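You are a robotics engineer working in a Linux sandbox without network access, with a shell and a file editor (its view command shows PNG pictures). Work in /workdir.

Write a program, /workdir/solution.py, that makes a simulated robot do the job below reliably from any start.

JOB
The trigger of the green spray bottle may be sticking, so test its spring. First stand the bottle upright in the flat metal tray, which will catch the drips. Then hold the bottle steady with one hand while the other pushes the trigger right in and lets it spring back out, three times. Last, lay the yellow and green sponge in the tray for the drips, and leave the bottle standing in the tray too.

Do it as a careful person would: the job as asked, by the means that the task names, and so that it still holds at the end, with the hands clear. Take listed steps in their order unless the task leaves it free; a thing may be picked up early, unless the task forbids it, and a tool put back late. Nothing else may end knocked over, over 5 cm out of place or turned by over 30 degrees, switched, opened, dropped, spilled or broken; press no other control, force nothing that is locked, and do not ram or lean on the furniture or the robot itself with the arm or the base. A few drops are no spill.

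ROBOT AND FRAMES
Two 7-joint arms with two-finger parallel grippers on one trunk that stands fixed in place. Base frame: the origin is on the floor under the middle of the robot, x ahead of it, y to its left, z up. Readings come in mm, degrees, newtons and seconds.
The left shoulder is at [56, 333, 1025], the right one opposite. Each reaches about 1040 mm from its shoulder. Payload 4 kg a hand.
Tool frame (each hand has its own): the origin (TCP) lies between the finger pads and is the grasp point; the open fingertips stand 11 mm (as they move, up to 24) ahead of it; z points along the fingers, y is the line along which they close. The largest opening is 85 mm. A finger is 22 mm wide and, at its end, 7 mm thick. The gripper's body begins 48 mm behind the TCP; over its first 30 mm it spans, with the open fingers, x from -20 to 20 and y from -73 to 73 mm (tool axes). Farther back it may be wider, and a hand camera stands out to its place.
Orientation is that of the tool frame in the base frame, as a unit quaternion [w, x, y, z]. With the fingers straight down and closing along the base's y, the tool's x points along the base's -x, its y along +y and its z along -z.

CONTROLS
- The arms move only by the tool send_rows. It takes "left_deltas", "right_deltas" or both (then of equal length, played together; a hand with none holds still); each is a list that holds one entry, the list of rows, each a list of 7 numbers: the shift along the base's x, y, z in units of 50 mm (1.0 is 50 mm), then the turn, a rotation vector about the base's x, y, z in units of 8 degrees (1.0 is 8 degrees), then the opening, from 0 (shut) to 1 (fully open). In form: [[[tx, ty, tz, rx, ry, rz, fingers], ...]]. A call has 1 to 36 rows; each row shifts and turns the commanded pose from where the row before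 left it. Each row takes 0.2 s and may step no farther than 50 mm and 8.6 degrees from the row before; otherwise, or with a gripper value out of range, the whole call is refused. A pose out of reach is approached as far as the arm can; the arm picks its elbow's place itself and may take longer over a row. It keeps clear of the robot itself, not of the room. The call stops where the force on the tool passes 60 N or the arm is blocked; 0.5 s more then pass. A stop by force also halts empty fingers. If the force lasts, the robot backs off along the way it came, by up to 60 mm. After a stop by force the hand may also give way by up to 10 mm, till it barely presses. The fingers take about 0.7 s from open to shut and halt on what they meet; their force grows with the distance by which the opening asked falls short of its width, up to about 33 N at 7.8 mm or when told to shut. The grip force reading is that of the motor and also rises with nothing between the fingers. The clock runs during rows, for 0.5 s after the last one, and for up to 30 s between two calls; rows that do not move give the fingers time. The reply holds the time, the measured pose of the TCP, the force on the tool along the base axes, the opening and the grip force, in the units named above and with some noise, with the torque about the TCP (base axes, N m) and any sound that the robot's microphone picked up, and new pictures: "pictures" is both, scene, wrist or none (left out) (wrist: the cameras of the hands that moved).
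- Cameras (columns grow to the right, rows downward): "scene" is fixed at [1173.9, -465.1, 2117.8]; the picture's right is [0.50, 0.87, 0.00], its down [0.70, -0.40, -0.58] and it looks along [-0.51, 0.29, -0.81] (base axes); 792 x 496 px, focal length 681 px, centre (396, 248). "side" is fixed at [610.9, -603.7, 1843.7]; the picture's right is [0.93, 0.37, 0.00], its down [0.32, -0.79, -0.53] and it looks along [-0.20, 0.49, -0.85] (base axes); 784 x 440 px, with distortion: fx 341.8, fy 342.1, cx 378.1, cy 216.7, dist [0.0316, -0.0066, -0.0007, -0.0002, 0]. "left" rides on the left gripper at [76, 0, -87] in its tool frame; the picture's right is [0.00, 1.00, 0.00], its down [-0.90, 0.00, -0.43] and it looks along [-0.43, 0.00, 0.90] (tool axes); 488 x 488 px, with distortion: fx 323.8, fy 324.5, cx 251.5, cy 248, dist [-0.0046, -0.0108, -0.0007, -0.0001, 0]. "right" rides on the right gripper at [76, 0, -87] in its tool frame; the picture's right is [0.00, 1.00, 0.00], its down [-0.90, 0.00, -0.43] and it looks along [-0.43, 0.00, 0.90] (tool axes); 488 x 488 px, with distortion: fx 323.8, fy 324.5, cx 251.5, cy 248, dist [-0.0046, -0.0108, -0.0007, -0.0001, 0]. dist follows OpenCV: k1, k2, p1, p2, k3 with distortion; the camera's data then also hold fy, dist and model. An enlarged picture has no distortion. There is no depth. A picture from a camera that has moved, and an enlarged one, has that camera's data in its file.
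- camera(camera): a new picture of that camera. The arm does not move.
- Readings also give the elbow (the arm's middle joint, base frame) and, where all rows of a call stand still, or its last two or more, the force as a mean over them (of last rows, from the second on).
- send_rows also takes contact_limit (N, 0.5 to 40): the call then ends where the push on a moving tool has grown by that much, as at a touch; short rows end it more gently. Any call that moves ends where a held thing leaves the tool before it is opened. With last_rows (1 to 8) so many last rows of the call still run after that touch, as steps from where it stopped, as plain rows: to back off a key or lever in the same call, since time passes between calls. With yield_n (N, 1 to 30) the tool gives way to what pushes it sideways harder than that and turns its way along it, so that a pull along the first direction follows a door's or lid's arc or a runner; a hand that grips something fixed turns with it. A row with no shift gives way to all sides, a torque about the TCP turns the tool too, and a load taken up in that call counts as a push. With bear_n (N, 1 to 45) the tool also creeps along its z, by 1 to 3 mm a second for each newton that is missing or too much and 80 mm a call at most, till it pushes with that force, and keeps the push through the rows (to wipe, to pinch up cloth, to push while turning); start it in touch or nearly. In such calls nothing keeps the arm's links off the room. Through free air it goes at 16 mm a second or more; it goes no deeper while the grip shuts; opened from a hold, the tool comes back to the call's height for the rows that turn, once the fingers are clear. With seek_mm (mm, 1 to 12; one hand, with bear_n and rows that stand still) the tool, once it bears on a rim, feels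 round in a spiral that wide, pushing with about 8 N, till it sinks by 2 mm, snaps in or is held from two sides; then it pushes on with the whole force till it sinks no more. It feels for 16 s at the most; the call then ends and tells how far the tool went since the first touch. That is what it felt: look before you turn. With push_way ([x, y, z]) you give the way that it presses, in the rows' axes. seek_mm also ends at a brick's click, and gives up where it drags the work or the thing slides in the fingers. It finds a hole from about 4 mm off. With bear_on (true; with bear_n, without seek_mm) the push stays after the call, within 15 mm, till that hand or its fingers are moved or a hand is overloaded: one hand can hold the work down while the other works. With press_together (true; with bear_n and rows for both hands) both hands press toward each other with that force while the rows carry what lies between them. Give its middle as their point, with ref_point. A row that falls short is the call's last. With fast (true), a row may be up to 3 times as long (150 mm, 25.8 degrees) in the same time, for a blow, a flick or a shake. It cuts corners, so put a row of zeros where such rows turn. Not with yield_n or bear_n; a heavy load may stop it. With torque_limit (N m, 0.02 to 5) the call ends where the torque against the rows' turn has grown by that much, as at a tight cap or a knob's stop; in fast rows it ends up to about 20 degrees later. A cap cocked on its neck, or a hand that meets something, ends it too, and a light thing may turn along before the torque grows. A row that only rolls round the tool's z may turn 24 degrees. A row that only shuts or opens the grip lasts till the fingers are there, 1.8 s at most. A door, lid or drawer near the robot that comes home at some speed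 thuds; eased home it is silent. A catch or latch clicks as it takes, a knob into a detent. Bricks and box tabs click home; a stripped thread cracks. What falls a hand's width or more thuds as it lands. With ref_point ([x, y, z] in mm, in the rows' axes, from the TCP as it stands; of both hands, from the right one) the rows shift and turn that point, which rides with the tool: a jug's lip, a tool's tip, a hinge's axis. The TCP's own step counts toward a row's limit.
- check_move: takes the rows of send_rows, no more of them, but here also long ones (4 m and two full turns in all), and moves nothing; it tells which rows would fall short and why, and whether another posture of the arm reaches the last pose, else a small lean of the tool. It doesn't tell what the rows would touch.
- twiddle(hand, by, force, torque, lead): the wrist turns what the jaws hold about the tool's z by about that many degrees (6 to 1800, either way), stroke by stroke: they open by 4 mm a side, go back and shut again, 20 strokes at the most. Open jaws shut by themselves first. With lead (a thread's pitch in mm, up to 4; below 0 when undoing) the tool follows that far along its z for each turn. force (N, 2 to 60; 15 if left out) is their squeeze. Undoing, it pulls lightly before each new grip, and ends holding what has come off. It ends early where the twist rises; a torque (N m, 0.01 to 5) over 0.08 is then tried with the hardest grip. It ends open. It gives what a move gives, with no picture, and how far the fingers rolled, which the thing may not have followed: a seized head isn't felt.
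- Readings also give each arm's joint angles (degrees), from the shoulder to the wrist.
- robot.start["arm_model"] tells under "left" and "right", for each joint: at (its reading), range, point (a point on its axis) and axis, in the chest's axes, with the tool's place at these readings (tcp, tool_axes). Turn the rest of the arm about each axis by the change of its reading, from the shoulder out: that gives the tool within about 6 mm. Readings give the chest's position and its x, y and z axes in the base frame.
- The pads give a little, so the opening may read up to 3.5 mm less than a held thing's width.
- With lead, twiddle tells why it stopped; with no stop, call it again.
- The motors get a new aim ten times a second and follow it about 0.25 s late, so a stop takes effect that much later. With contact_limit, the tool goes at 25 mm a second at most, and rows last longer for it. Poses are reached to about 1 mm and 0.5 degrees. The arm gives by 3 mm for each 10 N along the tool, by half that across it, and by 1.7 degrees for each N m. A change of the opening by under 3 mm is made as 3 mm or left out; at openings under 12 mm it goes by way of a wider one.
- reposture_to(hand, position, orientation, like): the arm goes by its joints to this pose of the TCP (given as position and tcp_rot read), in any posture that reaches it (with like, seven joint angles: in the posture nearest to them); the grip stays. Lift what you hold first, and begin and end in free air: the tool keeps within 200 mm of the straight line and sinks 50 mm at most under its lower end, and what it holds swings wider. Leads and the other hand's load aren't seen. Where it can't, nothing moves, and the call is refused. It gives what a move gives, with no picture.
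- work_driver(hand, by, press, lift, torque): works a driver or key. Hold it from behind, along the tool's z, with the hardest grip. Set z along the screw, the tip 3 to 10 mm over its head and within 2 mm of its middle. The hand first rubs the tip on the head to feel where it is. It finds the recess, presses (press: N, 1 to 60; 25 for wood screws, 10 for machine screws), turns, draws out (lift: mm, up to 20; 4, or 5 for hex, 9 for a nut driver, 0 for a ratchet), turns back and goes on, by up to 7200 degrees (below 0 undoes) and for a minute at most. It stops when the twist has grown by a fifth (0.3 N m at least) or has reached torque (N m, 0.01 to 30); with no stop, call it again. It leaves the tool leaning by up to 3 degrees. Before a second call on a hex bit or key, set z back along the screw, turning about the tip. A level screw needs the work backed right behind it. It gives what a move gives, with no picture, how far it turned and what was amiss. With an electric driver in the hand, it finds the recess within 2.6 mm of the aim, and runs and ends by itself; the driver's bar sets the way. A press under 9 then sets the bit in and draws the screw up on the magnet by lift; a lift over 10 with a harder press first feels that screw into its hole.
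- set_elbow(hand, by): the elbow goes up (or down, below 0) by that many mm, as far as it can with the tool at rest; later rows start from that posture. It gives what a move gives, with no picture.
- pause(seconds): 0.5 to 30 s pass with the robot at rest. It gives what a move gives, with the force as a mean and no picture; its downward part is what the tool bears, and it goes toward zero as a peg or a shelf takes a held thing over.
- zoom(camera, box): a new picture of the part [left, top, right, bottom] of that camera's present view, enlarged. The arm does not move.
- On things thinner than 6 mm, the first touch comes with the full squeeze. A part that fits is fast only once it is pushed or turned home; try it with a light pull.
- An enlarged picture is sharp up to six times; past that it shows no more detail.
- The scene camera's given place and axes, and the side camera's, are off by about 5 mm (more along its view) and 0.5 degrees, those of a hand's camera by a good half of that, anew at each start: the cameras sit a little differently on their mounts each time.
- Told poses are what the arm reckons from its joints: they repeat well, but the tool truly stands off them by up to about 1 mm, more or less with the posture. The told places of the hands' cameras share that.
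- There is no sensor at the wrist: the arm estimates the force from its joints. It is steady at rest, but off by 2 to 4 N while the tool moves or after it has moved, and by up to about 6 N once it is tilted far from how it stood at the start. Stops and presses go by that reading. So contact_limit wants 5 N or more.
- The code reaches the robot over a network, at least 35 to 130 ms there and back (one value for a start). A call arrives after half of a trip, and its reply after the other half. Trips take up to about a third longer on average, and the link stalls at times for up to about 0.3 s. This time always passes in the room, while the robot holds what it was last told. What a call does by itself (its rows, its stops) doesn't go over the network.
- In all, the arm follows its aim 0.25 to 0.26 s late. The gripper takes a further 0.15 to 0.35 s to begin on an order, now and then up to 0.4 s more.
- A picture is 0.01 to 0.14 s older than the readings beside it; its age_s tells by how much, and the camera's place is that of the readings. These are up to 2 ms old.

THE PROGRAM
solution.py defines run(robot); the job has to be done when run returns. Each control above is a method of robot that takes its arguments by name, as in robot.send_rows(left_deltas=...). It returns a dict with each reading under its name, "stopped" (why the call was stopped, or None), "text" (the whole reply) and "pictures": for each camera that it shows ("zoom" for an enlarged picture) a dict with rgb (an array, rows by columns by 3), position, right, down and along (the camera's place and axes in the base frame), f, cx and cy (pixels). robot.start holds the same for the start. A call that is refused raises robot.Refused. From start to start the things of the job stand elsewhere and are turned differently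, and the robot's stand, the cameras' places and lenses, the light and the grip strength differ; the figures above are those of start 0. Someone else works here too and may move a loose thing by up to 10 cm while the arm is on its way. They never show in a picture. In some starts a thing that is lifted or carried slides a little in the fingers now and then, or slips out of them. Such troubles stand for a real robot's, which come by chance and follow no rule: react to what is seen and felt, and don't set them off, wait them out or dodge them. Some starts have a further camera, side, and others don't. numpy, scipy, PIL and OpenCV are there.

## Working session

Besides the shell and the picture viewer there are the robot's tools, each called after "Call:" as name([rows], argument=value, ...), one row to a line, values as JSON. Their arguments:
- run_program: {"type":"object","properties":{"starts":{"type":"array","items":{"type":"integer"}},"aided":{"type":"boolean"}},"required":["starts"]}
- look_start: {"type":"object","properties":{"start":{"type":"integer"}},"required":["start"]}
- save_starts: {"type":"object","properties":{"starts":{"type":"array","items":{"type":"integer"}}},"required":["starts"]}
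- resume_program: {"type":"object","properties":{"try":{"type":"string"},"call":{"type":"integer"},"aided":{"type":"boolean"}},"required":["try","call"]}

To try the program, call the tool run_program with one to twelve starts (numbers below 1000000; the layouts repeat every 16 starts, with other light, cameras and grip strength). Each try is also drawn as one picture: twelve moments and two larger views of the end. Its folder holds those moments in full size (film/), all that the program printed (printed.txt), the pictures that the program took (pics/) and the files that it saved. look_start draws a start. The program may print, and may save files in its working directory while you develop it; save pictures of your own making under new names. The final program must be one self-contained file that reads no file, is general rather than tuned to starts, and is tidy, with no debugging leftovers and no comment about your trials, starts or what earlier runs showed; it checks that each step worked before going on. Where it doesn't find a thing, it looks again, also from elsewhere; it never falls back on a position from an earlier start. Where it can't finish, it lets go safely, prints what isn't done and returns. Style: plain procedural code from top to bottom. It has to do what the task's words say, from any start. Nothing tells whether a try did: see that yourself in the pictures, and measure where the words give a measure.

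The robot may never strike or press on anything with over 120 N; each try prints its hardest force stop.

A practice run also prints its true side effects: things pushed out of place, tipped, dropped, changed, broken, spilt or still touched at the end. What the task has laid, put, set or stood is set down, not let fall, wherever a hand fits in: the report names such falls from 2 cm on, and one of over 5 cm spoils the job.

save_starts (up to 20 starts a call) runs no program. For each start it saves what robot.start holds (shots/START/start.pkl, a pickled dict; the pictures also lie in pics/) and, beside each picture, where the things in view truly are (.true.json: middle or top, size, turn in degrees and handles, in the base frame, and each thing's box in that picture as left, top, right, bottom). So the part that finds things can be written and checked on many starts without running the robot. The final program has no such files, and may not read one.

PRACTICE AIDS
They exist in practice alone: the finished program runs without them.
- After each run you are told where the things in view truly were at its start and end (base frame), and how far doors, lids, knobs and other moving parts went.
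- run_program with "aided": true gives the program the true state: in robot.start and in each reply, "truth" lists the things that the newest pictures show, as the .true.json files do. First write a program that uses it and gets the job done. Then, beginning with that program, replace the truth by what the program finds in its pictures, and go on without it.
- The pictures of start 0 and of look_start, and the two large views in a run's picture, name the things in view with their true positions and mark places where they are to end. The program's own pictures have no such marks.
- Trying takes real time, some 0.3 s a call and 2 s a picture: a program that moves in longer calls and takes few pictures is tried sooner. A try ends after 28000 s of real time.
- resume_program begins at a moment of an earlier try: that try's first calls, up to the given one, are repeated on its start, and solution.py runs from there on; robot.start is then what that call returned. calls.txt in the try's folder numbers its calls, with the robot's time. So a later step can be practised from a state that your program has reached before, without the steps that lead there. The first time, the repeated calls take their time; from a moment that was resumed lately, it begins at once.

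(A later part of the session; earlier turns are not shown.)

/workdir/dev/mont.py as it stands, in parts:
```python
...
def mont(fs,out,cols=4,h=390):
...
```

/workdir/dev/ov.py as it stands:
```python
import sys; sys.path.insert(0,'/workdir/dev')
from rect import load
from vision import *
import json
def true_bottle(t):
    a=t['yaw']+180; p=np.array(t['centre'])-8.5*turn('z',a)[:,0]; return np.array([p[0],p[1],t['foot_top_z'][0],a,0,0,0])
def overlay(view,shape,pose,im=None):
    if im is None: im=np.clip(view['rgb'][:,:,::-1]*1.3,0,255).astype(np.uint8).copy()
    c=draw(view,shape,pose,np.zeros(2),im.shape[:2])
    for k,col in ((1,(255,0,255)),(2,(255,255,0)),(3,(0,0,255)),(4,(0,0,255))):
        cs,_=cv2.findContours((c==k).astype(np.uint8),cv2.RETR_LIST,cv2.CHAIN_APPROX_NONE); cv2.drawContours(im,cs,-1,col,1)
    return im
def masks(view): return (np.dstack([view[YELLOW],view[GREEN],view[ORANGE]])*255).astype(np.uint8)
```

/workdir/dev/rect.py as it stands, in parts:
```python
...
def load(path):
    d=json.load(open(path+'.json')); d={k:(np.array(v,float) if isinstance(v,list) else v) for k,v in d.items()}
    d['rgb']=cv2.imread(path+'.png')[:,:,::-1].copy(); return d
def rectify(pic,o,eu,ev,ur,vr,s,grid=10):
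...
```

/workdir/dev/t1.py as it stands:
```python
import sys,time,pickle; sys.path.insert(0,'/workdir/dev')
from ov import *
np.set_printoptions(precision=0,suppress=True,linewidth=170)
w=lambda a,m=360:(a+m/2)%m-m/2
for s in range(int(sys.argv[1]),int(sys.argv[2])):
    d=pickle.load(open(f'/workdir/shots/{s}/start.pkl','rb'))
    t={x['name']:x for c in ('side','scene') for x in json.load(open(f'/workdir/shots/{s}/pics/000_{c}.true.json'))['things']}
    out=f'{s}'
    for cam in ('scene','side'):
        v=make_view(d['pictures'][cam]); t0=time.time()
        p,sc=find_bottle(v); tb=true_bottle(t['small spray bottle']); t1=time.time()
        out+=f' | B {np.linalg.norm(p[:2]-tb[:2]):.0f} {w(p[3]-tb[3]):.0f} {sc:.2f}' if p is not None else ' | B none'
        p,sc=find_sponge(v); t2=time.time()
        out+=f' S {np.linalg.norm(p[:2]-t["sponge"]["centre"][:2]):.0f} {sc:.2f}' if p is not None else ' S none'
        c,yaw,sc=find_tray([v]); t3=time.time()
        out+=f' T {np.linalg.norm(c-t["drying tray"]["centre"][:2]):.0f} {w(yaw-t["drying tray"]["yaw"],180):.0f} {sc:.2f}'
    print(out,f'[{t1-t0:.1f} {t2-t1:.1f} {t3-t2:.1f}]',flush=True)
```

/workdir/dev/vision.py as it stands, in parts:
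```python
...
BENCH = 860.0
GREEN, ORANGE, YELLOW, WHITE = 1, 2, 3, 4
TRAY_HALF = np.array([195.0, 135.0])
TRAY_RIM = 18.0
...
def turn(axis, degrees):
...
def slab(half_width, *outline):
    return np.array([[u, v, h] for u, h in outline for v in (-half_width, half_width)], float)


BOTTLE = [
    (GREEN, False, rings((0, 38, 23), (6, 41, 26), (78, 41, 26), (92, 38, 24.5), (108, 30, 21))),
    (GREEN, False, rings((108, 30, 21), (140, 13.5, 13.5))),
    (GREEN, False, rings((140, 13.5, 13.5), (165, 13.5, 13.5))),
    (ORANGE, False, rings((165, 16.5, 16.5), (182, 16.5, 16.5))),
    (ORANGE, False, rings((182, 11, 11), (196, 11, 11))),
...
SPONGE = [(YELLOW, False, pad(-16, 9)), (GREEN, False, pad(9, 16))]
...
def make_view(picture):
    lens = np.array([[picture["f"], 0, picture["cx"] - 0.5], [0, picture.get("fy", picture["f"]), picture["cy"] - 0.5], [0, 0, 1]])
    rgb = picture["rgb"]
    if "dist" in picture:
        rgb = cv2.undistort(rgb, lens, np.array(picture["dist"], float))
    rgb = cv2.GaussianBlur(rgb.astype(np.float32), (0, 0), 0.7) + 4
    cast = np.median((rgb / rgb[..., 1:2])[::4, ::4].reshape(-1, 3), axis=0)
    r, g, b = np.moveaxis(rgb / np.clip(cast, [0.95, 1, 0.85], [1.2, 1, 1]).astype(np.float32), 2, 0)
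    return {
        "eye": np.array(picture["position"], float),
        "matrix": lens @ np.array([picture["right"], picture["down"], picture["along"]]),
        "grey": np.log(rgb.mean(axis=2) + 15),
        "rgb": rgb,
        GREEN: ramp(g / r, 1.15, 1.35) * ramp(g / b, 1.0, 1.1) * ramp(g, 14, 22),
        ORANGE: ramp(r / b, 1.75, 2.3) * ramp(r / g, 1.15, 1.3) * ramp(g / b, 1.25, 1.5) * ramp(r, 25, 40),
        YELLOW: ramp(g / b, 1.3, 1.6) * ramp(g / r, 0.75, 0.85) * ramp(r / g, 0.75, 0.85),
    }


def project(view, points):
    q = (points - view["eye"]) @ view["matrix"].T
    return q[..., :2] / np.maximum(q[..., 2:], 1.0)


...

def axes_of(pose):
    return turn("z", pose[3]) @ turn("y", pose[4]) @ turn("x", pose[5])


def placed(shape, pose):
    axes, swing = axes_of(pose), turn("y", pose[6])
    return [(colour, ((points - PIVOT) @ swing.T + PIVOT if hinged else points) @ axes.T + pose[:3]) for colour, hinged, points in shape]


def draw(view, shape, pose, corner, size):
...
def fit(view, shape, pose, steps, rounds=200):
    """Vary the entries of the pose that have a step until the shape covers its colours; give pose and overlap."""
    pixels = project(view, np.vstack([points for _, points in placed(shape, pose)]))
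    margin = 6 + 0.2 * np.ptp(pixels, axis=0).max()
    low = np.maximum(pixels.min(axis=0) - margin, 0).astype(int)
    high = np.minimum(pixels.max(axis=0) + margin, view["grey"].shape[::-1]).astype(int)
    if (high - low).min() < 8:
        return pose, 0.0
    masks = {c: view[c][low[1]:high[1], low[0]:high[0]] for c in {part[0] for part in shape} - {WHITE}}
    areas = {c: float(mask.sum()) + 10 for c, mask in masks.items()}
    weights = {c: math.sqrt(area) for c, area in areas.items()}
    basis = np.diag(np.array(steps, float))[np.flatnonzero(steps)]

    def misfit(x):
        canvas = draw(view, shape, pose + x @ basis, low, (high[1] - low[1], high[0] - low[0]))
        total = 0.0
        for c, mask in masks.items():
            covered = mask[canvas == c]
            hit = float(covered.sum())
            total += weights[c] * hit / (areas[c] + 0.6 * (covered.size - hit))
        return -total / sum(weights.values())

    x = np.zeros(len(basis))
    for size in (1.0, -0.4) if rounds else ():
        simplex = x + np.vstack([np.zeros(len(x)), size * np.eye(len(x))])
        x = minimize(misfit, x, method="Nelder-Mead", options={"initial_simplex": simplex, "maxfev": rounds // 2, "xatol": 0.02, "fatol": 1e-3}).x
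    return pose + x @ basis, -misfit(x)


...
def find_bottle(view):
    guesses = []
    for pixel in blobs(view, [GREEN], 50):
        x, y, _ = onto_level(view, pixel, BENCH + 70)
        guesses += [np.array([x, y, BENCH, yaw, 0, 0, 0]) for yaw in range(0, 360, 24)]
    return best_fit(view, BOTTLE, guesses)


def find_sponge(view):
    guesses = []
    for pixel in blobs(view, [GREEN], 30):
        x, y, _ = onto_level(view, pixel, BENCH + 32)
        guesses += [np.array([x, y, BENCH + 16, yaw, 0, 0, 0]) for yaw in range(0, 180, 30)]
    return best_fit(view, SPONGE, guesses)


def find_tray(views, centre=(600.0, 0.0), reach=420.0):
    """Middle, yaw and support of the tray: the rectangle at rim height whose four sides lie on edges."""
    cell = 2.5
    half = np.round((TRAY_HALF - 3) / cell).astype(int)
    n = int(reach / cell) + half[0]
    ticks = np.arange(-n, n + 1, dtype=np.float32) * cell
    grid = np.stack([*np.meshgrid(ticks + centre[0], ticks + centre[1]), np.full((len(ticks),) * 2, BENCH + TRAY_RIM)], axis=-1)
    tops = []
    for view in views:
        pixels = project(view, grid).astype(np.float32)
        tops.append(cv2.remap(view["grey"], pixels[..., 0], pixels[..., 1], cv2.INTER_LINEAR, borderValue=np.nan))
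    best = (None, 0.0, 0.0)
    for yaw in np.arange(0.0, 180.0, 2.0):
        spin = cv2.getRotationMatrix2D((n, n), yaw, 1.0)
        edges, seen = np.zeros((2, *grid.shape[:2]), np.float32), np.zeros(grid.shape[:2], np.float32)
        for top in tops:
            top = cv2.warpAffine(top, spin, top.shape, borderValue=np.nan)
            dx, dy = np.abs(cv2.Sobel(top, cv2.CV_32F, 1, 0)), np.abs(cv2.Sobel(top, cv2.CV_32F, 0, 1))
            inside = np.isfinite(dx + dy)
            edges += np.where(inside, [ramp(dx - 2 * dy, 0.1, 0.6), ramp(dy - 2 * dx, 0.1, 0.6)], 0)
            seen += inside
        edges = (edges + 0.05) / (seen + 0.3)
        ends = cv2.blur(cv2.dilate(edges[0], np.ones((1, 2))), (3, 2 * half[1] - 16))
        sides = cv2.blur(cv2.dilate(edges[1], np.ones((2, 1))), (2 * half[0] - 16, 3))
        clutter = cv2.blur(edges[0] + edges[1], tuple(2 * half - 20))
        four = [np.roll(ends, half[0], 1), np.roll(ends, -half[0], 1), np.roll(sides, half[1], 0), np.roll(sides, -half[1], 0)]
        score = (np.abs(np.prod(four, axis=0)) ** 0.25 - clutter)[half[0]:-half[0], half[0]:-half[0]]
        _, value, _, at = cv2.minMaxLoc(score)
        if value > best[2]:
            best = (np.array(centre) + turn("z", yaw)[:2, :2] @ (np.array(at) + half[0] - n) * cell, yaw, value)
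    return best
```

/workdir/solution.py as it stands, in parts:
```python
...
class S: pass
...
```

```bash
cd /workdir; sed -i 's/n = int(reach \/ cell) + half\[0\]/n = int(reach \/ cell + half[0])/' dev/vision.py; export OMP_NUM_THREADS=1; (python3 dev/t1.py 0 28 > tmp/o1 2>&1 &  python3 dev/t1.py 28 56 > tmp/o2 2>&1; wait); cat tmp/o1 tmp/o2
```

```text
0 | B 6 2 0.83 S 8 0.88 T 4 0 0.60 | B 17 -0 0.79 S 4 0.85 T 28 0 0.44 [0.4 0.1 0.5]
1 | B 6 -0 0.82 S 4 0.88 T 15 0 0.61 | B 7 -0 0.85 S 9 0.88 T 30 0 0.57 [0.6 0.1 0.5]
2 | B 5 -1 0.83 S 6 0.87 T 10 0 0.55 | B 1 -3 0.71 S 4 0.86 T 13 0 0.51 [0.5 0.1 0.5]
3 | B 5 3 0.82 S 5 0.85 T 22 0 0.55 | B 5 0 0.82 S 4 0.84 T 4 0 0.63 [0.5 0.1 0.5]
4 | B 7 4 0.79 S 13 0.82 T 33 0 0.57 | B 7 -1 0.84 S 6 0.90 T 2 0 0.67 [0.4 0.1 0.5]
5 | B 18 -1 0.86 S 9 0.89 T 15 0 0.62 | B 1 -2 0.80 S 3 0.89 T 20 0 0.67 [0.5 0.1 0.5]
6 | B 7 0 0.85 S 9 0.88 T 8 0 0.51 | B 1 1 0.83 S 5 0.90 T 23 0 0.51 [0.4 0.1 0.6]
7 | B 12 -1 0.85 S 11 0.84 T 38 0 0.59 | B 5 -1 0.82 S 0 0.89 T 7 0 0.47 [0.4 0.1 0.5]
8 | B 5 -0 0.80 S 4 0.86 T 6 0 0.70 | B 9 4 0.74 S 3 0.90 T 4 0 0.38 [0.4 0.1 0.5]
9 | B 9 1 0.83 S 2 0.90 T 7 0 0.57 | B 12 1 0.88 S 5 0.92 T 9 0 0.50 [0.5 0.1 0.5]
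10 | B 9 -1 0.78 S 7 0.85 T 18 0 0.63 | B 10 3 0.83 S 13 0.89 T 29 0 0.58 [0.4 0.1 0.5]
11 | B 3 1 0.84 S 14 0.79 T 19 0 0.63 | B 9 1 0.88 S 5 0.91 T 15 0 0.46 [0.4 0.1 0.5]
12 | B 13 0 0.84 S 6 0.87 T 21 0 0.55 | B 3 2 0.84 S 3 0.86 T 15 0 0.50 [0.4 0.1 0.5]
13 | B 24 1 0.82 S 15 0.89 T 23 0 0.64 | B 3 -1 0.73 S 7 0.85 T 24 0 0.64 [0.4 0.1 0.5]
14 | B 4 0 0.84 S 1 0.85 T 3 0 0.65 | B 856 142 0.75 S 7 0.91 T 14 2 0.39 [0.4 0.1 0.5]
15 | B 11 -2 0.79 S 8 0.84 T 24 0 0.54 | B 2 5 0.81 S 11 0.85 T 20 0 0.59 [0.4 0.1 0.5]
16 | B 4 3 0.85 S 19 0.77 T 24 2 0.55 | B 19 -2 0.83 S 4 0.88 T 33 0 0.54 [0.4 0.1 0.5]
17 | B 35 -4 0.82 S 15 0.92 T 27 0 0.50 | B 21 -2 0.76 S 9 0.89 T 38 0 0.38 [0.5 0.1 0.4]
18 | B 17 2 0.80 S 14 0.86 T 19 0 0.65 | B 9 1 0.72 S 7 0.83 T 15 0 0.48 [0.5 0.1 0.4]
19 | B 31 0 0.81 S 16 0.85 T 40 0 0.46 | B 12 -1 0.78 S 10 0.84 T 28 0 0.56 [0.5 0.1 0.4]
20 | B 791 90 0.78 S 1 0.89 T 20 0 0.60 | B 15 -0 0.87 S 9 0.91 T 12 0 0.55 [0.4 0.1 0.5]
21 | B 6 -2 0.79 S 3 0.87 T 6 0 0.52 | B 11 6 0.70 S 8 0.87 T 11 0 0.48 [0.5 0.1 0.5]
22 | B 10 -1 0.86 S 15 0.87 T 14 0 0.54 | B 8 -3 0.80 S 3 0.87 T 28 0 0.56 [0.4 0.1 0.5]
23 | B 14 -1 0.82 S 9 0.90 T 6 0 0.59 | B 9 0 0.79 S 4 0.87 T 4 0 0.59 [0.4 0.1 0.5]
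24 | B 16 7 0.77 S 18 0.88 T 24 0 0.61 | B 5 1 0.81 S 6 0.87 T 2 0 0.59 [0.5 0.1 0.5]
25 | B 10 -1 0.81 S 10 0.87 T 12 0 0.63 | B 2 1 0.79 S 8 0.80 T 22 0 0.60 [0.4 0.1 0.5]
26 | B 8 -1 0.79 S 12 0.86 T 25 0 0.51 | B 20 -1 0.86 S 13 0.92 T 12 0 0.47 [0.4 0.1 0.4]
27 | B 10 -1 0.82 S 2 0.88 T 8 0 0.58 | B 18 -3 0.79 S 7 0.84 T 29 0 0.45 [0.5 0.1 0.6]
28 | B 12 -2 0.82 S 5 0.86 T 28 0 0.50 | B 15 -0 0.81 S 9 0.84 T 33 0 0.56 [0.5 0.1 0.5]
29 | B 7 -0 0.78 S 1 0.88 T 4 0 0.56 | B 5 -1 0.76 S 1 0.83 T 14 0 0.54 [0.4 0.1 0.5]
30 | B 30 -1 0.85 S 5 0.86 T 14 0 0.44 | B 12 3 0.80 S 8 0.82 T 11 0 0.66 [0.5 0.1 0.5]
31 | B 4 -2 0.82 S 3 0.89 T 23 0 0.52 | B 11 -1 0.84 S 11 0.85 T 33 0 0.56 [0.5 0.1 0.5]
32 | B 18 3 0.82 S 8 0.85 T 8 0 0.58 | B 4 1 0.87 S 4 0.89 T 8 0 0.60 [0.4 0.1 0.5]
33 | B 8 -4 0.79 S 4 0.86 T 5 0 0.52 | B 18 -3 0.79 S 13 0.83 T 16 0 0.59 [0.5 0.1 0.5]
34 | B 19 -6 0.79 S 1 0.92 T 17 0 0.59 | B 8 -2 0.86 S 0 0.88 T 8 0 0.53 [0.4 0.1 0.5]
35 | B 10 2 0.88 S 11 0.83 T 28 0 0.70 | B 4 -2 0.81 S 3 0.85 T 20 0 0.54 [0.5 0.1 0.6]
36 | B 8 -3 0.78 S 5 0.89 T 18 0 0.61 | B 10 -0 0.85 S 5 0.90 T 5 0 0.47 [0.4 0.1 0.5]
37 | B 16 1 0.84 S 11 0.85 T 13 0 0.64 | B 738 167 0.77 S 12 0.91 T 64 88 0.26 [0.4 0.1 0.5]
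38 | B 4 -2 0.85 S 7 0.87 T 8 0 0.53 | B 7 -0 0.81 S 4 0.94 T 23 0 0.53 [0.4 0.1 0.5]
39 | B 7 -1 0.74 S 857 0.67 T 10 0 0.45 | B 5 1 0.84 S 6 0.91 T 8 0 0.64 [0.4 0.1 0.5]
40 | B 12 9 0.73 S 12 0.93 T 28 0 0.53 | B 5 2 0.84 S 3 0.78 T 31 0 0.62 [0.4 0.1 0.5]
41 | B 8 -1 0.85 S 11 0.89 T 11 0 0.70 | B 5 -1 0.79 S 2 0.85 T 21 0 0.60 [0.5 0.1 0.5]
42 | B 12 -2 0.81 S 8 0.87 T 13 0 0.62 | B 9 5 0.78 S 2 0.95 T 7 0 0.56 [0.6 0.1 0.6]
43 | B 15 -0 0.84 S 3 0.88 T 6 -2 0.56 | B 20 1 0.84 S 12 0.85 T 14 0 0.32 [0.4 0.1 0.5]
44 | B 1 4 0.83 S 4 0.81 T 25 0 0.60 | B 22 -0 0.87 S 10 0.89 T 7 0 0.37 [0.4 0.1 0.5]
45 | B 7 4 0.73 S 9 0.88 T 13 0 0.58 | B 2 -1 0.85 S 2 0.85 T 4 0 0.60 [0.4 0.1 0.5]
46 | B 7 3 0.85 S 1 0.89 T 2 0 0.63 | B 9 -3 0.77 S 1 0.90 T 23 0 0.56 [0.5 0.1 0.5]
47 | B 9 2 0.80 S 4 0.85 T 28 0 0.57 | B 8 -4 0.83 S 8 0.88 T 20 0 0.57 [0.4 0.1 0.5]
48 | B 23 -2 0.79 S 7 0.84 T 32 0 0.40 | B 4 0 0.83 S 16 0.79 T 23 0 0.54 [0.4 0.1 0.5]
49 | B 15 -1 0.80 S 7 0.90 T 9 0 0.65 | B 10 -1 0.81 S 4 0.85 T 10 0 0.59 [0.5 0.1 0.4]
50 | B 14 1 0.79 S 12 0.91 T 15 0 0.67 | B 869 -27 0.74 S 7 0.84 T 28 0 0.51 [0.5 0.1 0.5]
51 | B 12 0 0.80 S 8 0.88 T 30 0 0.56 | B 7 1 0.86 S 8 0.88 T 8 0 0.61 [0.4 0.1 0.5]
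52 | B 15 -3 0.80 S 9 0.90 T 14 0 0.59 | B 5 0 0.90 S 2 0.92 T 5 0 0.48 [0.5 0.1 0.5]
53 | B 15 -3 0.85 S 4 0.90 T 7 0 0.63 | B 4 -3 0.79 S 2 0.88 T 20 0 0.58 [0.5 0.1 0.5]
54 | B 7 -1 0.84 S 3 0.87 T 19 0 0.67 | B 4 1 0.83 S 4 0.88 T 20 0 0.65 [0.4 0.1 0.5]
55 | B 23 3 0.81 S 53 0.88 T 21 0 0.66 | B 16 -3 0.81 S 4 0.88 T 8 0 0.57 [0.4 0.1 0.4]
```

```bash
cd /workdir; python3 - <<'EOF'
s=open('dev/vision.py').read()
s=s.replace("""    weights = {c: math.sqrt(area) for c, area in areas.items()}
""","""    size = (high[1] - low[1], high[0] - low[0])
    first = draw(view, shape, pose, low, size)
    weights = {c: math.sqrt(max(areas[c], (first == c).sum())) for c in masks}
""").replace("low, (high[1] - low[1], high[0] - low[0]))","low, size)").replace("for size in (1.0, -0.4) if rounds else ():","for span in (1.0, -0.4):").replace("size * np.eye","span * np.eye")
open('dev/vision.py','w').write(s)
EOF
python3 - <<'EOF'
import sys,glob,time; sys.path.insert(0,'/workdir/dev')
from ov import *; from mont import mont
import rect
np.set_printoptions(precision=1,suppress=True,linewidth=170)
tr=[0]*11+[0.7,2.1,3.6,5.5,6.1,7.6,8.8,9.8,11.9,12.6,14,15.4,16.3,18.1,19.4,20,20,20,20,20,20]
fs=sorted(f[:-4] for f in glob.glob('runs/005_start0/pics/*right.png') if 30<=int(f.split('/')[-1][:3])<=67)
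for f,t in list(zip(fs,tr))[::2]:
    v=make_view(load(f)); t0=time.time()
    p,sc=fit(v,BOTTLE,np.array([505,183,864,-90,0,0,10.]),[3,4,3,0,0,0,6],300)
    print(t,p,round(sc,2),round(time.time()-t0,2))
ims=[rect.rectify(load(f),np.array([544,80,878.]),np.array([0,-1,0.]),np.array([1,0,0.]),(-230,230),(-170,170),1.1,0) for f in ('runs/005_start0/pics/002_right','shots/4/pics/000_scene','shots/0/pics/000_left')]
for i in ims: cv2.rectangle(i,(int(35*1.1),int(35*1.1)),(int(425*1.1),int(305*1.1)),(0,255,0),1)
cv2.imwrite('tmp/a.png',np.hstack(ims))
EOF
```

```text
0 [503.8 178.4 862.3 -90.    0.    0.    7. ] 0.89 0.08
0 [503.9 177.9 862.7 -90.    0.    0.    7.3] 0.88 0.08
0 [503.9 178.7 862.7 -90.    0.    0.   16.7] 0.88 0.06
0 [503.3 179.5 862.8 -90.    0.    0.   18.6] 0.88 0.07
0 [503.6 179.1 862.9 -90.    0.    0.   13.8] 0.87 0.06
0 [503.7 179.4 862.9 -90.    0.    0.   15.8] 0.87 0.05
2.1 [503.5 181.7 862.9 -90.    0.    0.   12.6] 0.88 0.05
5.5 [503.9 181.5 862.5 -90.    0.    0.   16.3] 0.88 0.07
7.6 [503.7 184.1 862.9 -90.    0.    0.   17.2] 0.88 0.06
9.8 [504.8 183.5 862.8 -90.    0.    0.   18. ] 0.88 0.07
12.6 [504.7 183.6 862.8 -90.    0.    0.   20.2] 0.88 0.07
15.4 [505.4 184.8 862.7 -90.    0.    0.   22.1] 0.88 0.08
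18.1 [505.2 185.1 862.9 -90.    0.    0.   28.4] 0.89 0.07
20 [505.6 186.1 862.9 -90.    0.    0.   29.1] 0.89 0.08
20 [505.8 188.  862.6 -90.    0.    0.   29.5] 0.89 0.07
20 [506.6 189.  863.  -90.    0.    0.   31.4] 0.89 0.07
```

View /workdir/tmp/a.png

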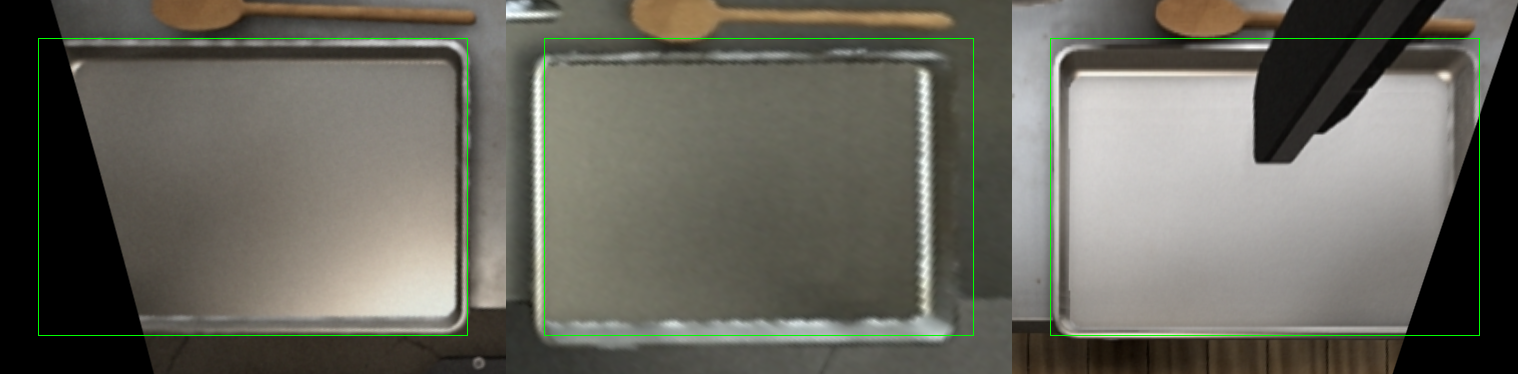

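```bash
cd /workdir; python3 - <<'EOF'
s=open('dev/vision.py').read()
s=s.replace('''        "rgb": rgb,
''','''        "rgb": rgb,
        "clear": np.ones(rgb.shape[:2], np.uint8),
''')
s=s.replace('''def axes_of(pose):''','''def hide_fingers(view, position, axes, width):
    """Mark the pixels that the camera's own hand may cover."""
    tip = 24 - 13 * (width / 85) ** 2
    for side in (-1, 1):
        pad = slab(13, (width / 2 - 1, tip + 3), (width / 2 + 10, tip + 3), (width / 2 + 16, tip - 38), (width / 2 - 1, tip - 38))
        link = slab(20, (width / 2, tip - 36), (width / 2 + 22, tip - 30), (70, -45), (0, -60))
        for part in (pad, link):
            pixels = project(view, position + (part[:, [1, 0, 2]] * [1, side, 1]) @ axes.T)
            cv2.fillConvexPoly(view["clear"], cv2.convexHull(pixels.astype(np.int32)), 0)


def axes_of(pose):''')
s=s.replace('''    masks = {c: view[c][low[1]:high[1], low[0]:high[0]] for c in {part[0] for part in shape} - {WHITE}}
''','''    window = np.s_[low[1]:high[1], low[0]:high[0]]
    clear = view["clear"][window]
    masks = {c: view[c][window] * clear for c in {part[0] for part in shape} - {WHITE}}
''').replace("    size = (high[1] - low[1], high[0] - low[0])\n    first = draw(view, shape, pose, low, size)","    first = draw(view, shape, pose, low, clear.shape) * clear").replace("pose + x @ basis, low, size)","pose + x @ basis, low, clear.shape) * clear")
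s=s.replace("(TRAY_HALF - 3)","(TRAY_HALF - 10)").replace("BENCH + TRAY_RIM)","BENCH + 0.6 * TRAY_RIM)")
s=s.replace("ends = cv2.blur(cv2.dilate(edges[0], np.ones((1, 2))), (3, 2 * half[1] - 16))","ends = cv2.blur(edges[0], (9, 2 * half[1] - 12))").replace("sides = cv2.blur(cv2.dilate(edges[1], np.ones((2, 1))), (2 * half[0] - 16, 3))","sides = cv2.blur(edges[1], (2 * half[0] - 12, 9))")
s=s.replace('cv2.remap(view["grey"], ','cv2.remap(np.where(view["clear"], view["grey"], np.nan), ')
open('dev/vision.py','w').write(s)
EOF
cat > dev/t2.py <<'EOF'
import sys,glob,time; sys.path.insert(0,'/workdir/dev')
from ov import *; from mont import mont
np.set_printoptions(precision=1,suppress=True,linewidth=170)
def tool_of(pic):
    Rc=np.column_stack([pic['right'],pic['down'],pic['along']]); Ct=np.column_stack([[0,1,0],[-0.903,0,-0.43],[-0.43,0,0.903]])
    R=Rotation.from_matrix(Rc@Ct.T).as_matrix(); return pic['position']-R@[76,0,-87],R
tr=[0]*11+[0.7,2.1,3.6,5.5,6.1,7.6,8.8,9.8,11.9,12.6,14,15.4,16.3,18.1,19.4,20,20,20,20,20,20]
fs=sorted(f[:-4] for f in glob.glob('runs/005_start0/pics/*right.png') if 30<=int(f.split('/')[-1][:3])<=67)
ims=[]
for f,t in list(zip(fs,tr))[::2]:
    pic=load(f); v=make_view(pic); hide_fingers(v,*tool_of(pic),0); t0=time.time()
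    p,sc=fit(v,BOTTLE,np.array([505,183,864,-90,0,0,10.]),[3,4,3,0,0,0,6],300)
    print(t,p,round(sc,2),round(time.time()-t0,2))
    if t in (0,20): im=overlay(v,BOTTLE,p); im[v['clear']==0,0]=160; ims.append(im)
pic=load('runs/005_start0/pics/013_left'); v=make_view(pic); hide_fingers(v,*tool_of(pic),85); im=overlay(v,BOTTLE,np.array([586.8,464.4,860,175.6,0,0,0])); im[v['clear']==0,0]=160
mont([ims[0],ims[-1],im],'tmp/a.png',3,488)
EOF
python3 dev/t2.py; export OMP_NUM_THREADS=1; (python3 dev/t1.py 0 28 > tmp/o1 2>&1 &  python3 dev/t1.py 28 56 > tmp/o2 2>&1; wait); cat tmp/o1 tmp/o2 | python3 -c "
import sys,numpy as np,re
a=[]
for l in sys.stdin:
    for m in l.split('|')[1:]:
        v=[float(x) for x in re.findall(r'-?[0-9.]+',m.split('[')[0])]; a.append(v)
        if v[0]>40 or v[3]>40 or v[5]>30: print(l.split()[0],m.strip())
print(np.percentile(np.abs(a),[0,10,50,90],axis=0).round(2))"
```

```text
0 [503.3 179.9 862.9 -90.    0.    0.   12.8] 0.89 0.06
0 [504.5 176.1 862.4 -90.    0.    0.   10. ] 0.9 0.07
0 [504.3 177.4 862.5 -90.    0.    0.   12.9] 0.9 0.07
0 [504.2 178.3 862.5 -90.    0.    0.   14.4] 0.9 0.07
0 [504.7 176.8 862.4 -90.    0.    0.   16.5] 0.9 0.07
0 [504.  179.5 862.9 -90.    0.    0.   12.7] 0.9 0.06
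2.1 [504.5 180.4 862.9 -90.    0.    0.   11.8] 0.9 0.07
5.5 [504.1 181.8 862.8 -90.    0.    0.   16.7] 0.9 0.06
7.6 [503.9 182.8 862.8 -90.    0.    0.   17.2] 0.91 0.05
9.8 [505.8 180.9 862.3 -90.    0.    0.   21.5] 0.91 0.06
12.6 [505.5 181.3 862.5 -90.    0.    0.   20.3] 0.91 0.08
15.4 [505.4 184.8 862.9 -90.    0.    0.   18.4] 0.9 0.06
18.1 [505.8 183.7 862.8 -90.    0.    0.   17. ] 0.91 0.07
20 [506.3 184.4 862.5 -90.    0.    0.   16.7] 0.91 0.07
20 [507.3 184.8 861.9 -90.    0.    0.   28.3] 0.92 0.07
20 [507.  188.5 863.  -90.    0.    0.   28.7] 0.92 0.08
17 B 35 -4 0.82 S 15 0.92 T 39 0 0.37
19 B 34 -2 0.82 S 16 0.83 T 31 -2 0.38
37 B 688 -28 0.79 S 11 0.85 T 18 0 0.41
55 B 23 3 0.81 S 53 0.88 T 26 -2 0.43
[[ 1.    0.    0.65  0.    0.73  1.    0.    0.15]
 [ 4.    0.    0.76  2.    0.8   5.1   0.    0.29]
 [ 9.    1.    0.82  7.    0.86 14.    0.    0.38]
 [19.9   4.    0.86 13.    0.9  23.9   2.    0.45]]
```

View /workdir/tmp/a.png

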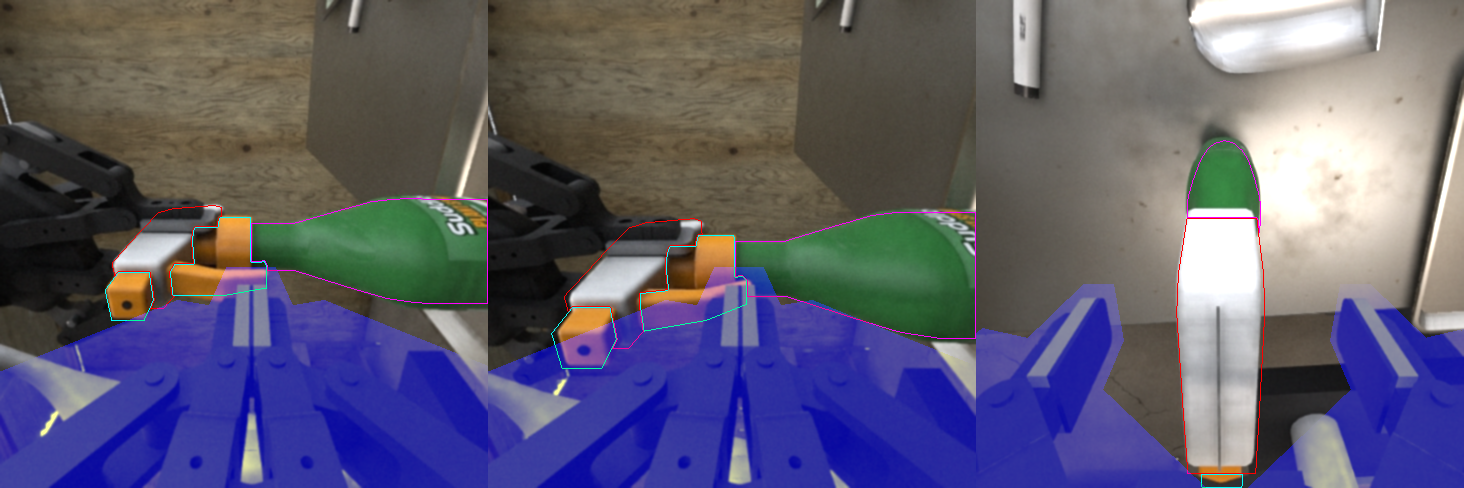

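```bash
cd /workdir; python3 - <<'EOF'
s=open('dev/vision.py').read()
i=s.index('def hide_fingers'); j=s.index('def axes_of')
s=s[:i]+s[j:]
s=s.replace('''        "clear": np.ones(rgb.shape[:2], np.uint8),
''','').replace('''    clear = view["clear"][window]
''','''    size = view["grey"][window].shape
''').replace(" * clear","").replace("clear.shape","size").replace('np.where(view["clear"], view["grey"], np.nan)','view["grey"]')
open('dev/vision.py','w').write(s)
EOF
cat > dev/main.py <<'EOF'


TRAY_FLOOR = 4.0
GRIP_HEIGHT = 210.0
LIFT = 38.0
SHOULDERS = {"left": np.array([56.0, 333.0]), "right": np.array([56.0, -333.0])}
SIDE = {"left": 1.0, "right": -1.0}
UP = np.array([0.0, 0.0, 1.0])


def wrap(degrees, period=360.0):
    return (degrees + period / 2) % period - period / 2


def bearing(vector):
    return math.degrees(math.atan2(vector[1], vector[0]))


def rotvec(matrix):
    return Rotation.from_matrix(matrix).as_rotvec(degrees=True)


def hand_axes(yaw, pitch=0.0, roll=0.0):
    return turn("z", yaw) @ turn("x", roll) @ turn("y", -pitch) @ np.diag([1.0, -1.0, -1.0])


def hand_pose(rig, hand):
    w, x, y, z = rig["now"][hand + "_tcp_rot"]
    return np.array(rig["now"][hand + "_position"], float), Rotation.from_quat([x, y, z, w]).as_matrix()


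def row(shift, spin, opening):
    return [float(v) for v in (*(np.asarray(shift) / 50), *(np.asarray(spin) / 8), opening)]


def path(start, end, opening, long_way, step, swing):
    x, y, z, w = Rotation.from_matrix(end[1] @ start[1].T).as_quat()
    yaw = wrap(2 * math.degrees(math.atan2(z, w)))
    if long_way:
        yaw -= math.copysign(360, yaw)
    lean = rotvec(turn("z", -yaw) @ end[1] @ start[1].T)
    shift = end[0] - start[0]
    n = max(1, math.ceil(np.linalg.norm(shift) / step), math.ceil((abs(yaw) + np.linalg.norm(lean)) / swing))
    stages = [turn("z", yaw * i / n) @ Rotation.from_rotvec(lean * i / n, degrees=True).as_matrix() for i in range(n + 1)]
    return [row(shift / n, rotvec(b @ a.T), opening) for a, b in zip(stages, stages[1:])]


def in_reach(rig, hand, rows):
    try:
        return "fall short" not in rig["robot"].check_move(**{hand + "_deltas": [rows]})["text"]
    except rig["robot"].Refused:
        return False


def route(rig, hand, poses):
    """For each leg through these poses, whether the wrist has to turn the long way round; None if out of reach."""
    start, rows, ways = rig["aim"][hand], [], []
    for end in poses:
        far_turn = np.linalg.norm(rotvec(end[1] @ start[1].T)) > 40
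        for long_way in (False, True)[:1 + far_turn]:
            leg = path(start, end, rig["opening"][hand], long_way, 250, 40)
            if in_reach(rig, hand, rows + leg):
                break
        else:
            return None
        start, rows, ways = end, rows + leg, ways + [long_way]
    return ways


def move(rig, hand, pose, long_way=False, step=40.0, swing=8.0, **options):
    rows = path(rig["aim"][hand], pose, rig["opening"][hand], long_way, step, swing)
    for i in range(0, len(rows), 36):
        rig["now"] = rig["robot"].send_rows(**{hand + "_deltas": [rows[i:i + 36]]}, **options)
        if rig["now"]["stopped"]:
            break
    position, axes = hand_pose(rig, hand)
    arrived = not rig["now"]["stopped"] and np.linalg.norm(position - pose[0]) < 5 and np.linalg.norm(rotvec(axes @ pose[1].T)) < 3
    rig["aim"][hand] = pose if arrived else (position, axes)
    return arrived


def shift(rig, hand, by, **options):
    position, axes = rig["aim"][hand]
    return move(rig, hand, (position + by, axes), **options)


def travel(rig, hand, pose):
    ways = route(rig, hand, [pose])
    if ways and move(rig, hand, pose, ways[0]):
        return True
    x, y, z, w = Rotation.from_matrix(pose[1]).as_quat()
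    try:
        rig["now"] = rig["robot"].reposture_to(hand=hand, position=pose[0].tolist(), orientation=[float(v) for v in (w, x, y, z)])
    except rig["robot"].Refused:
        return False
    rig["aim"][hand] = hand_pose(rig, hand)
    return np.linalg.norm(rig["aim"][hand][0] - pose[0]) < 5


def set_jaws(rig, hand, width):
    rig["opening"][hand] = width / 85
    rig["now"] = rig["robot"].send_rows(**{hand + "_deltas": [[row(np.zeros(3), np.zeros(3), width / 85)]]})
    return rig["now"][hand + "_grip_width"]


def look(rig, camera):
    return make_view(rig["robot"].camera(camera=camera)["pictures"][camera])


def rise(rig, hand, height):
    position, axes = rig["aim"][hand]
    if position[2] < BENCH + height:
        inward = np.append(SHOULDERS[hand] - position[:2], 0)
        for back in (0.0, 0.08, 0.2):
            pose = (position + UP * (BENCH + height - position[2]) + back * inward, axes)
            if route(rig, hand, [pose]):
                break
        move(rig, hand, pose)


def look_over(rig, hand, point, standoff=170.0):
    outward = point[:2] - SHOULDERS[hand]
    distance = np.linalg.norm(outward)
    radius = np.clip(distance - standoff, 300, 540)
    pitch = 17 + math.degrees(math.atan2(distance - radius - 30, 480))
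    rise(rig, hand, 270)
    travel(rig, hand, (np.append(SHOULDERS[hand] + outward * radius / distance, BENCH + 400), hand_axes(bearing(outward), pitch)))
    return look(rig, hand)


def search(rig, hand, finder, least, hint):
    spots = [] if hint is None else [hint]
    spots += [np.array([x, SIDE[hand] * y]) for x, y in ((600, 400), (600, 80), (560, 680), (780, 300))]
    for spot in spots:
        pose, score = finder(look_over(rig, hand, spot))
        if score > least:
            return pose
    return None


def from_fixed_cameras(views, finder):
    pose, score = max((finder(view) for view in views), key=lambda f: f[1])
    return pose if score > 0.6 else None


def head_grips(hand, bottle):
    outward = bearing(bottle[:2] - SHOULDERS[hand])
    yaws = sorted((bottle[3], bottle[3] + 180), key=lambda yaw: abs(wrap(yaw - outward)))
    for roll in (0, 6, -6):
        for pitch in (0, 20, 38, -20, -38):
            for yaw in yaws:
                yield yaw - bottle[3], pitch, roll


def head_pose(bottle, grip):
    return bottle[:3] + UP * GRIP_HEIGHT, hand_axes(bottle[3] + grip[0], grip[1], grip[2])


def backed(pose, by):
    return pose[0] - by * pose[1][:, 2], pose[1]


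def raised(pose, by):
    return pose[0] + by * UP, pose[1]


def refit_bottle(view, bottle):
    pose, score = fit(view, BOTTLE, bottle, [4, 4, 0, 4, 0, 0, 0])
    if score < 0.7:
        pose, score = max((pose, score), find_bottle(view), key=lambda f: f[1])
    return pose if score > 0.55 else None


def offset(a, b):
    return np.linalg.norm(a[:2] - b[:2]) + 0.7 * abs(wrap(a[3] - b[3]))


def take_head(rig, hand, bottle, goal=None):
    """Close the hand on the bottle's head; give the bottle's pose and the grip, or None."""
    for _ in range(4):
        for grip in head_grips(hand, bottle):
            held = head_pose(bottle, grip)
            poses = [backed(held, 58), held]
            if goal is not None:
                poses += [raised(held, LIFT), raised(head_pose(goal, grip), LIFT), head_pose(goal, grip)]
            ways = route(rig, hand, poses)
            if ways:
                break
        else:
            return None
        if not move(rig, hand, poses[0], ways[0]):
            return None
        seen = refit_bottle(look(rig, hand), bottle)
        if seen is None:
            return None
        moved, bottle = offset(seen, bottle), seen
        if moved > 20:
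            continue
        held = head_pose(bottle, grip)
        move(rig, hand, backed(held, 50))
        if move(rig, hand, held, step=10, contact_limit=8):
            seen = refit_bottle(look(rig, hand), bottle)
            if seen is not None and offset(seen, bottle) < 12:
                if 20 < set_jaws(rig, hand, 0) < 28:
                    return bottle, grip
                set_jaws(rig, hand, 85)
        move(rig, hand, backed(held, 58))
    return None


def let_go(rig, hand):
    set_jaws(rig, hand, 85)
    move(rig, hand, backed(rig["aim"][hand], 58), step=20)


def holds_head(rig, hand):
    return 18 < rig["now"][hand + "_grip_width"] < 30


def tray_spot(tray, side_offset):
    axes = turn("z", tray[1])[:2, :2]
    local = np.clip(axes.T @ [-10.0, side_offset], -TRAY_HALF + 85, TRAY_HALF - 85)
    return tray[0] + axes @ local


def in_tray(tray, point, margin):
    return bool(np.all(np.abs(turn("z", -tray[1])[:2, :2] @ (point[:2] - tray[0])) < TRAY_HALF - 18 - margin))


def see_tray(rig, hand):
    middle, yaw, support = find_tray([look(rig, hand)], rig["tray"][0], 150)
    if support > 0.2:
        rig["tray"] = middle, yaw
    return support > 0.2


def locate_tray(rig, hand, hint):
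    for spot in (hint, np.array([560.0, 0.0]), np.array([560.0, -220.0]), np.array([560.0, 220.0])):
        middle, yaw, support = find_tray([look_over(rig, hand, spot, 230)], spot, 250)
        if support > 0.2:
            rig["tray"] = middle, yaw
            return True
    return False


def bottle_goal(rig, hand):
    return np.array([*tray_spot(rig["tray"], 90 * SIDE[hand]), BENCH + TRAY_FLOOR, -90 * SIDE[hand], 0, 0, 0])


def carry_bottle(rig, hand, other, grip):
    if not shift(rig, hand, UP * LIFT, step=12) or not holds_head(rig, hand):
        return False
    for _ in range(3):
        see_tray(rig, other)
        above = raised(head_pose(bottle_goal(rig, hand), grip), LIFT - TRAY_FLOOR)
        if np.linalg.norm(above[0] - rig["aim"][hand][0]) < 20:
            return True
        ways = route(rig, hand, [above])
        if not ways or not move(rig, hand, above, ways[0], step=20, swing=7) or not holds_head(rig, hand):
            return False
    return False


def stand_bottle(rig, hand, other, bottle):
    for _ in range(5):
        bottle = search(rig, hand, find_bottle, 0.6, bottle)
        if bottle is None:
            return None
        see_tray(rig, other)
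        taken = take_head(rig, hand, bottle, bottle_goal(rig, hand))
        if taken is None:
            continue
        carried = carry_bottle(rig, hand, other, taken[1])
        if holds_head(rig, hand):
            shift(rig, hand, -UP * (LIFT + 6), step=4, contact_limit=7)
        bottle = np.array([*rig["aim"][hand][0][:2], *bottle_goal(rig, hand)[2:]])
        let_go(rig, hand)
        seen = refit_bottle(look(rig, hand), bottle) if carried else None
        if seen is not None and see_tray(rig, other) and in_tray(rig["tray"], seen, 42):
            return seen
    return None


def press_trigger(rig, holder, pusher, way):
    home = hand_pose(rig, holder)[0]
    start = hand_pose(rig, pusher)[0]
    unloaded = np.array(rig["now"][pusher + "_ft_force"])
    still = np.zeros(3)
    pushed = braced = drift = 0.0
    touch, closed, right_in = None, [], False

    def both(push, brace):
        return {pusher + "_deltas": [[row(way * p, still, 0) for p in push]], holder + "_deltas": [[row(-way * b, still, 0) for b in brace]]}

    for step in [22.0] + [2.5] * 30:
        brace = drift if touch is not None else 0.0
        rig["now"] = rig["robot"].send_rows(**both([step], [brace]))
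        pushed, braced = pushed + step, braced + brace
        drift = (hand_pose(rig, holder)[0] - home) @ way
        closed.append((hand_pose(rig, pusher)[0] - start) @ way - drift)
        force = (unloaded - rig["now"][pusher + "_ft_force"]) @ way
        print("  press", round(pushed, 1), round(braced, 1), round(drift, 1), round(closed[-1], 1), round(force, 1), rig["now"][holder + "_ft_force"], rig["now"][holder + "_torque"])
        if touch is None and drift > 0.7:
            touch = closed[-1]
        right_in = touch is not None and closed[-1] - touch > 9 and closed[-1] - closed[-3] < 1.5
        if right_in or force > 45 or closed[-1] > 55 or rig["now"]["stopped"]:
            break
    rig["now"] = rig["robot"].send_rows(**both([28 - pushed, -28], [-braced, 0]))
    return right_in


def trigger_change(before, after, window):
    (left, top), (right, bottom) = window
    template = before[ORANGE][top:bottom, left:right]
    around = after[ORANGE][max(top - 12, 0):bottom + 12, max(left - 12, 0):right + 12]
    return cv2.matchTemplate(around, template, cv2.TM_SQDIFF).min() / max(template.sum(), 1)


def test_trigger(rig, holder, pusher, bottle):
    taken = take_head(rig, holder, bottle)
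    if taken is None:
        return 0
    bottle = taken[0]
    way = -axes_of(bottle)[:, 0]
    camera_side = np.cross(way, UP) * SIDE[holder]
    ready = (bottle[:3] + UP * 164 - way * (46 + 24 + 30), np.column_stack([camera_side, np.cross(way, camera_side), way]))
    set_jaws(rig, pusher, 0)
    away = raised(backed(ready, 90), 30)
    if not travel(rig, pusher, away) or not move(rig, pusher, ready, step=25):
        return 0
    before = look(rig, pusher)
    pixels = project(before, np.vstack([points for colour, points in placed(BOTTLE, bottle) if colour == ORANGE]))
    window = np.clip([pixels.min(axis=0) - 12, pixels.max(axis=0) + 12], 0, None).astype(int)
    count = 0
    for _ in range(3):
        count += press_trigger(rig, holder, pusher, way)
        print("change", trigger_change(before, look(rig, pusher), window))
    move(rig, pusher, away)
    let_go(rig, holder)
    return count


def sponge_grips(hand, sponge):
    outward = bearing(sponge[:2] - SHOULDERS[hand])
    yaw = outward + wrap(sponge[3] - outward, 180)
    for pitch, roll in ((20, 0), (38, 0), (30, 12), (30, -12), (0, 0), (50, 0), (30, 24), (30, -24)):
        yield yaw - sponge[3], pitch, roll


def sponge_pose(sponge, grip):
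    axes = hand_axes(sponge[3] + grip[0], grip[1], grip[2])
    return sponge[:3] + UP * (8 + 0.5 * abs(grip[2])) - 6 * axes[:, 2], axes


def refit_sponge(view, sponge):
    pose, score = fit(view, SPONGE, sponge, [4, 4, 0, 4, 0, 0, 0])
    if score < 0.7:
        pose, score = max((pose, score), find_sponge(view), key=lambda f: f[1])
    if score > 0.6:
        pose[3] = sponge[3] + wrap(pose[3] - sponge[3], 180)
        return pose
    return None


def take_sponge(rig, hand, sponge):
    for _ in range(4):
        for grip in sponge_grips(hand, sponge):
            held = sponge_pose(sponge, grip)
            ways = route(rig, hand, [backed(held, 140), backed(held, 55), held])
            if ways:
                break
        else:
            return None
        if rig["aim"][hand][0][2] > BENCH + 160 and not move(rig, hand, backed(held, 140), ways[0]):
            return None
        seen = refit_sponge(look(rig, hand), sponge)
        if seen is not None and offset(seen, sponge) < 20:
            sponge = seen
            move(rig, hand, backed(sponge_pose(sponge, grip), 55))
            seen = refit_sponge(look(rig, hand), sponge)
        if seen is None:
            return None
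        moved, sponge = offset(seen, sponge), seen
        held = sponge_pose(sponge, grip)
        if moved < 20:
            move(rig, hand, backed(held, 50))
            if move(rig, hand, held, step=10, contact_limit=7):
                set_jaws(rig, hand, 44)
                return sponge, grip
        move(rig, hand, backed(held, 140))
    return None


def lay_sponge(rig, hand, other, sponge):
    for _ in range(5):
        set_jaws(rig, hand, 80)
        sponge = search(rig, hand, find_sponge, 0.65, sponge)
        if sponge is None:
            return False
        if in_tray(rig["tray"], sponge, 45):
            return True
        taken = take_sponge(rig, hand, sponge)
        if taken is None:
            continue
        grip = taken[1]
        shift(rig, hand, UP * LIFT, step=12)
        look(rig, hand)
        see_tray(rig, other)
        sponge = np.array([*tray_spot(rig["tray"], 65 * SIDE[hand]), BENCH + TRAY_FLOOR + 16, -grip[0], 0, 0, 0])
        down = sponge_pose(sponge, grip)
        ways = route(rig, hand, [raised(down, LIFT - TRAY_FLOOR)])
        move(rig, hand, raised(down, LIFT - TRAY_FLOOR), ways[0], step=20, swing=7)
        look(rig, hand)
        move(rig, hand, down, step=5, contact_limit=7)
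        set_jaws(rig, hand, 80)
        move(rig, hand, backed(rig["aim"][hand], 100), step=20)
    return False


def run(robot):
    rig = {"robot": robot, "now": robot.start, "opening": {"left": 1.0, "right": 1.0}}
    rig["aim"] = {hand: hand_pose(rig, hand) for hand in SIDE}
    views = [make_view(robot.start["pictures"][camera]) for camera in ("scene", "side") if camera in robot.start["pictures"]]
    bottle, sponge = from_fixed_cameras(views, find_bottle), from_fixed_cameras(views, find_sponge)
    holder, pusher = "left", "right"
    for hand in SIDE:
        rise(rig, hand, 330)
    look_over(rig, holder, bottle)
    locate_tray(rig, pusher, find_tray(views)[0])
    bottle = stand_bottle(rig, holder, pusher, bottle)
    print("stood", bottle)
    if bottle is None:
        return
    print("presses", test_trigger(rig, holder, pusher, bottle))
    look_over(rig, holder, rig["tray"][0], 250)
    print("sponge", lay_sponge(rig, pusher, holder, sponge))
EOF
cat > dev/logwrap.py <<'EOF'


import json, sys
_run = run
np.set_printoptions(precision=1, suppress=True, linewidth=200)
_T = {}
def _truth(r):
    for t in r.get("truth") or []:
        _T[t["name"]] = t
    return {t["name"]: t for t in r.get("truth") or []}
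def _short(t):
    out = []
    b = t.get("small spray bottle")
    if b:
        a = b["yaw"] + 180
        p = np.array(b["centre"]) - 8.5 * turn("z", a)[:, 0]
        out.append(f"B({p[0]:.0f},{p[1]:.0f},{b['foot_top_z'][0]:.0f} {wrap(a):.0f} t{b['tilt']})")
    if "small spray bottle trigger" in t: out.append(f"g{t['small spray bottle trigger']['now']}")
    if "drying tray" in t: out.append(f"T({t['drying tray']['centre'][0]:.0f},{t['drying tray']['centre'][1]:.0f} {t['drying tray']['yaw']:.0f})")
    if "sponge" in t: out.append("S({:.0f},{:.0f},{:.0f})".format(*t["sponge"]["centre"]))
    return " ".join(out)
class _Log:
    def __init__(s, robot):
        s.r = robot; s.start = robot.start; s.Refused = robot.Refused; s.n = 0; s.log = []
    def __getattr__(s, name):
        def call(**kw):
            f = sys._getframe(1); chain = []
            while f and len(chain) < 3: chain.append(f.f_code.co_name); f = f.f_back
            try:
                r = getattr(s.r, name)(**kw)
            except s.r.Refused as e:
                print("REFUSED", name, chain, e); raise
            s.n += 1
            t = _truth(r)
            if name == "check_move":
                if "fall short" in r["text"]: print("   check:", r["text"][:130])
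            elif name in ("camera", "zoom"):
                print(f"#{s.n} {name} {kw.get('camera')} {'<'.join(chain[1:])} {_short(t)}")
            elif chain[0] != "press_trigger":
                h = kw.get("hand") or ("left" if "left_deltas" in kw else "right")
                extra = [l for l in r["text"].split("\n") if not l.startswith(("time", "left_", "right_", "chest", "left joints", "right joints"))]
                print(f"#{s.n} t{r['time']} {'<'.join(chain)} {h[0]} {np.round(r[h + '_position']).astype(int).tolist()} w{r[h + '_grip_width']} g{r[h + '_grasp_force']} F{r[h + '_ft_force']} q{np.round(r[h + '_joint angles']).astype(int).tolist()} {_short(t)} {' '.join(extra)[:150]}")
            else:
                print("   ", _short(t), end="")
            return r
        return call
def _spy(name):
    f = globals()[name]
    def g(*a, **k):
        out = f(*a, **k)
        if sys._getframe(1).f_code.co_name not in ("best_fit", "<genexpr>", "<listcomp>") or name != "fit":
            print("   ", name, out)
        return out
    globals()[name] = g
for _n in ("fit", "find_bottle", "find_sponge", "find_tray"): _spy(_n)
def run(robot):
    print("start", _short(_truth(robot.start)))
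    _run(_Log(robot))
    print("END")
EOF
cat dev/vision.py dev/main.py dev/logwrap.py > solution.py
```

```text
(no output)
```

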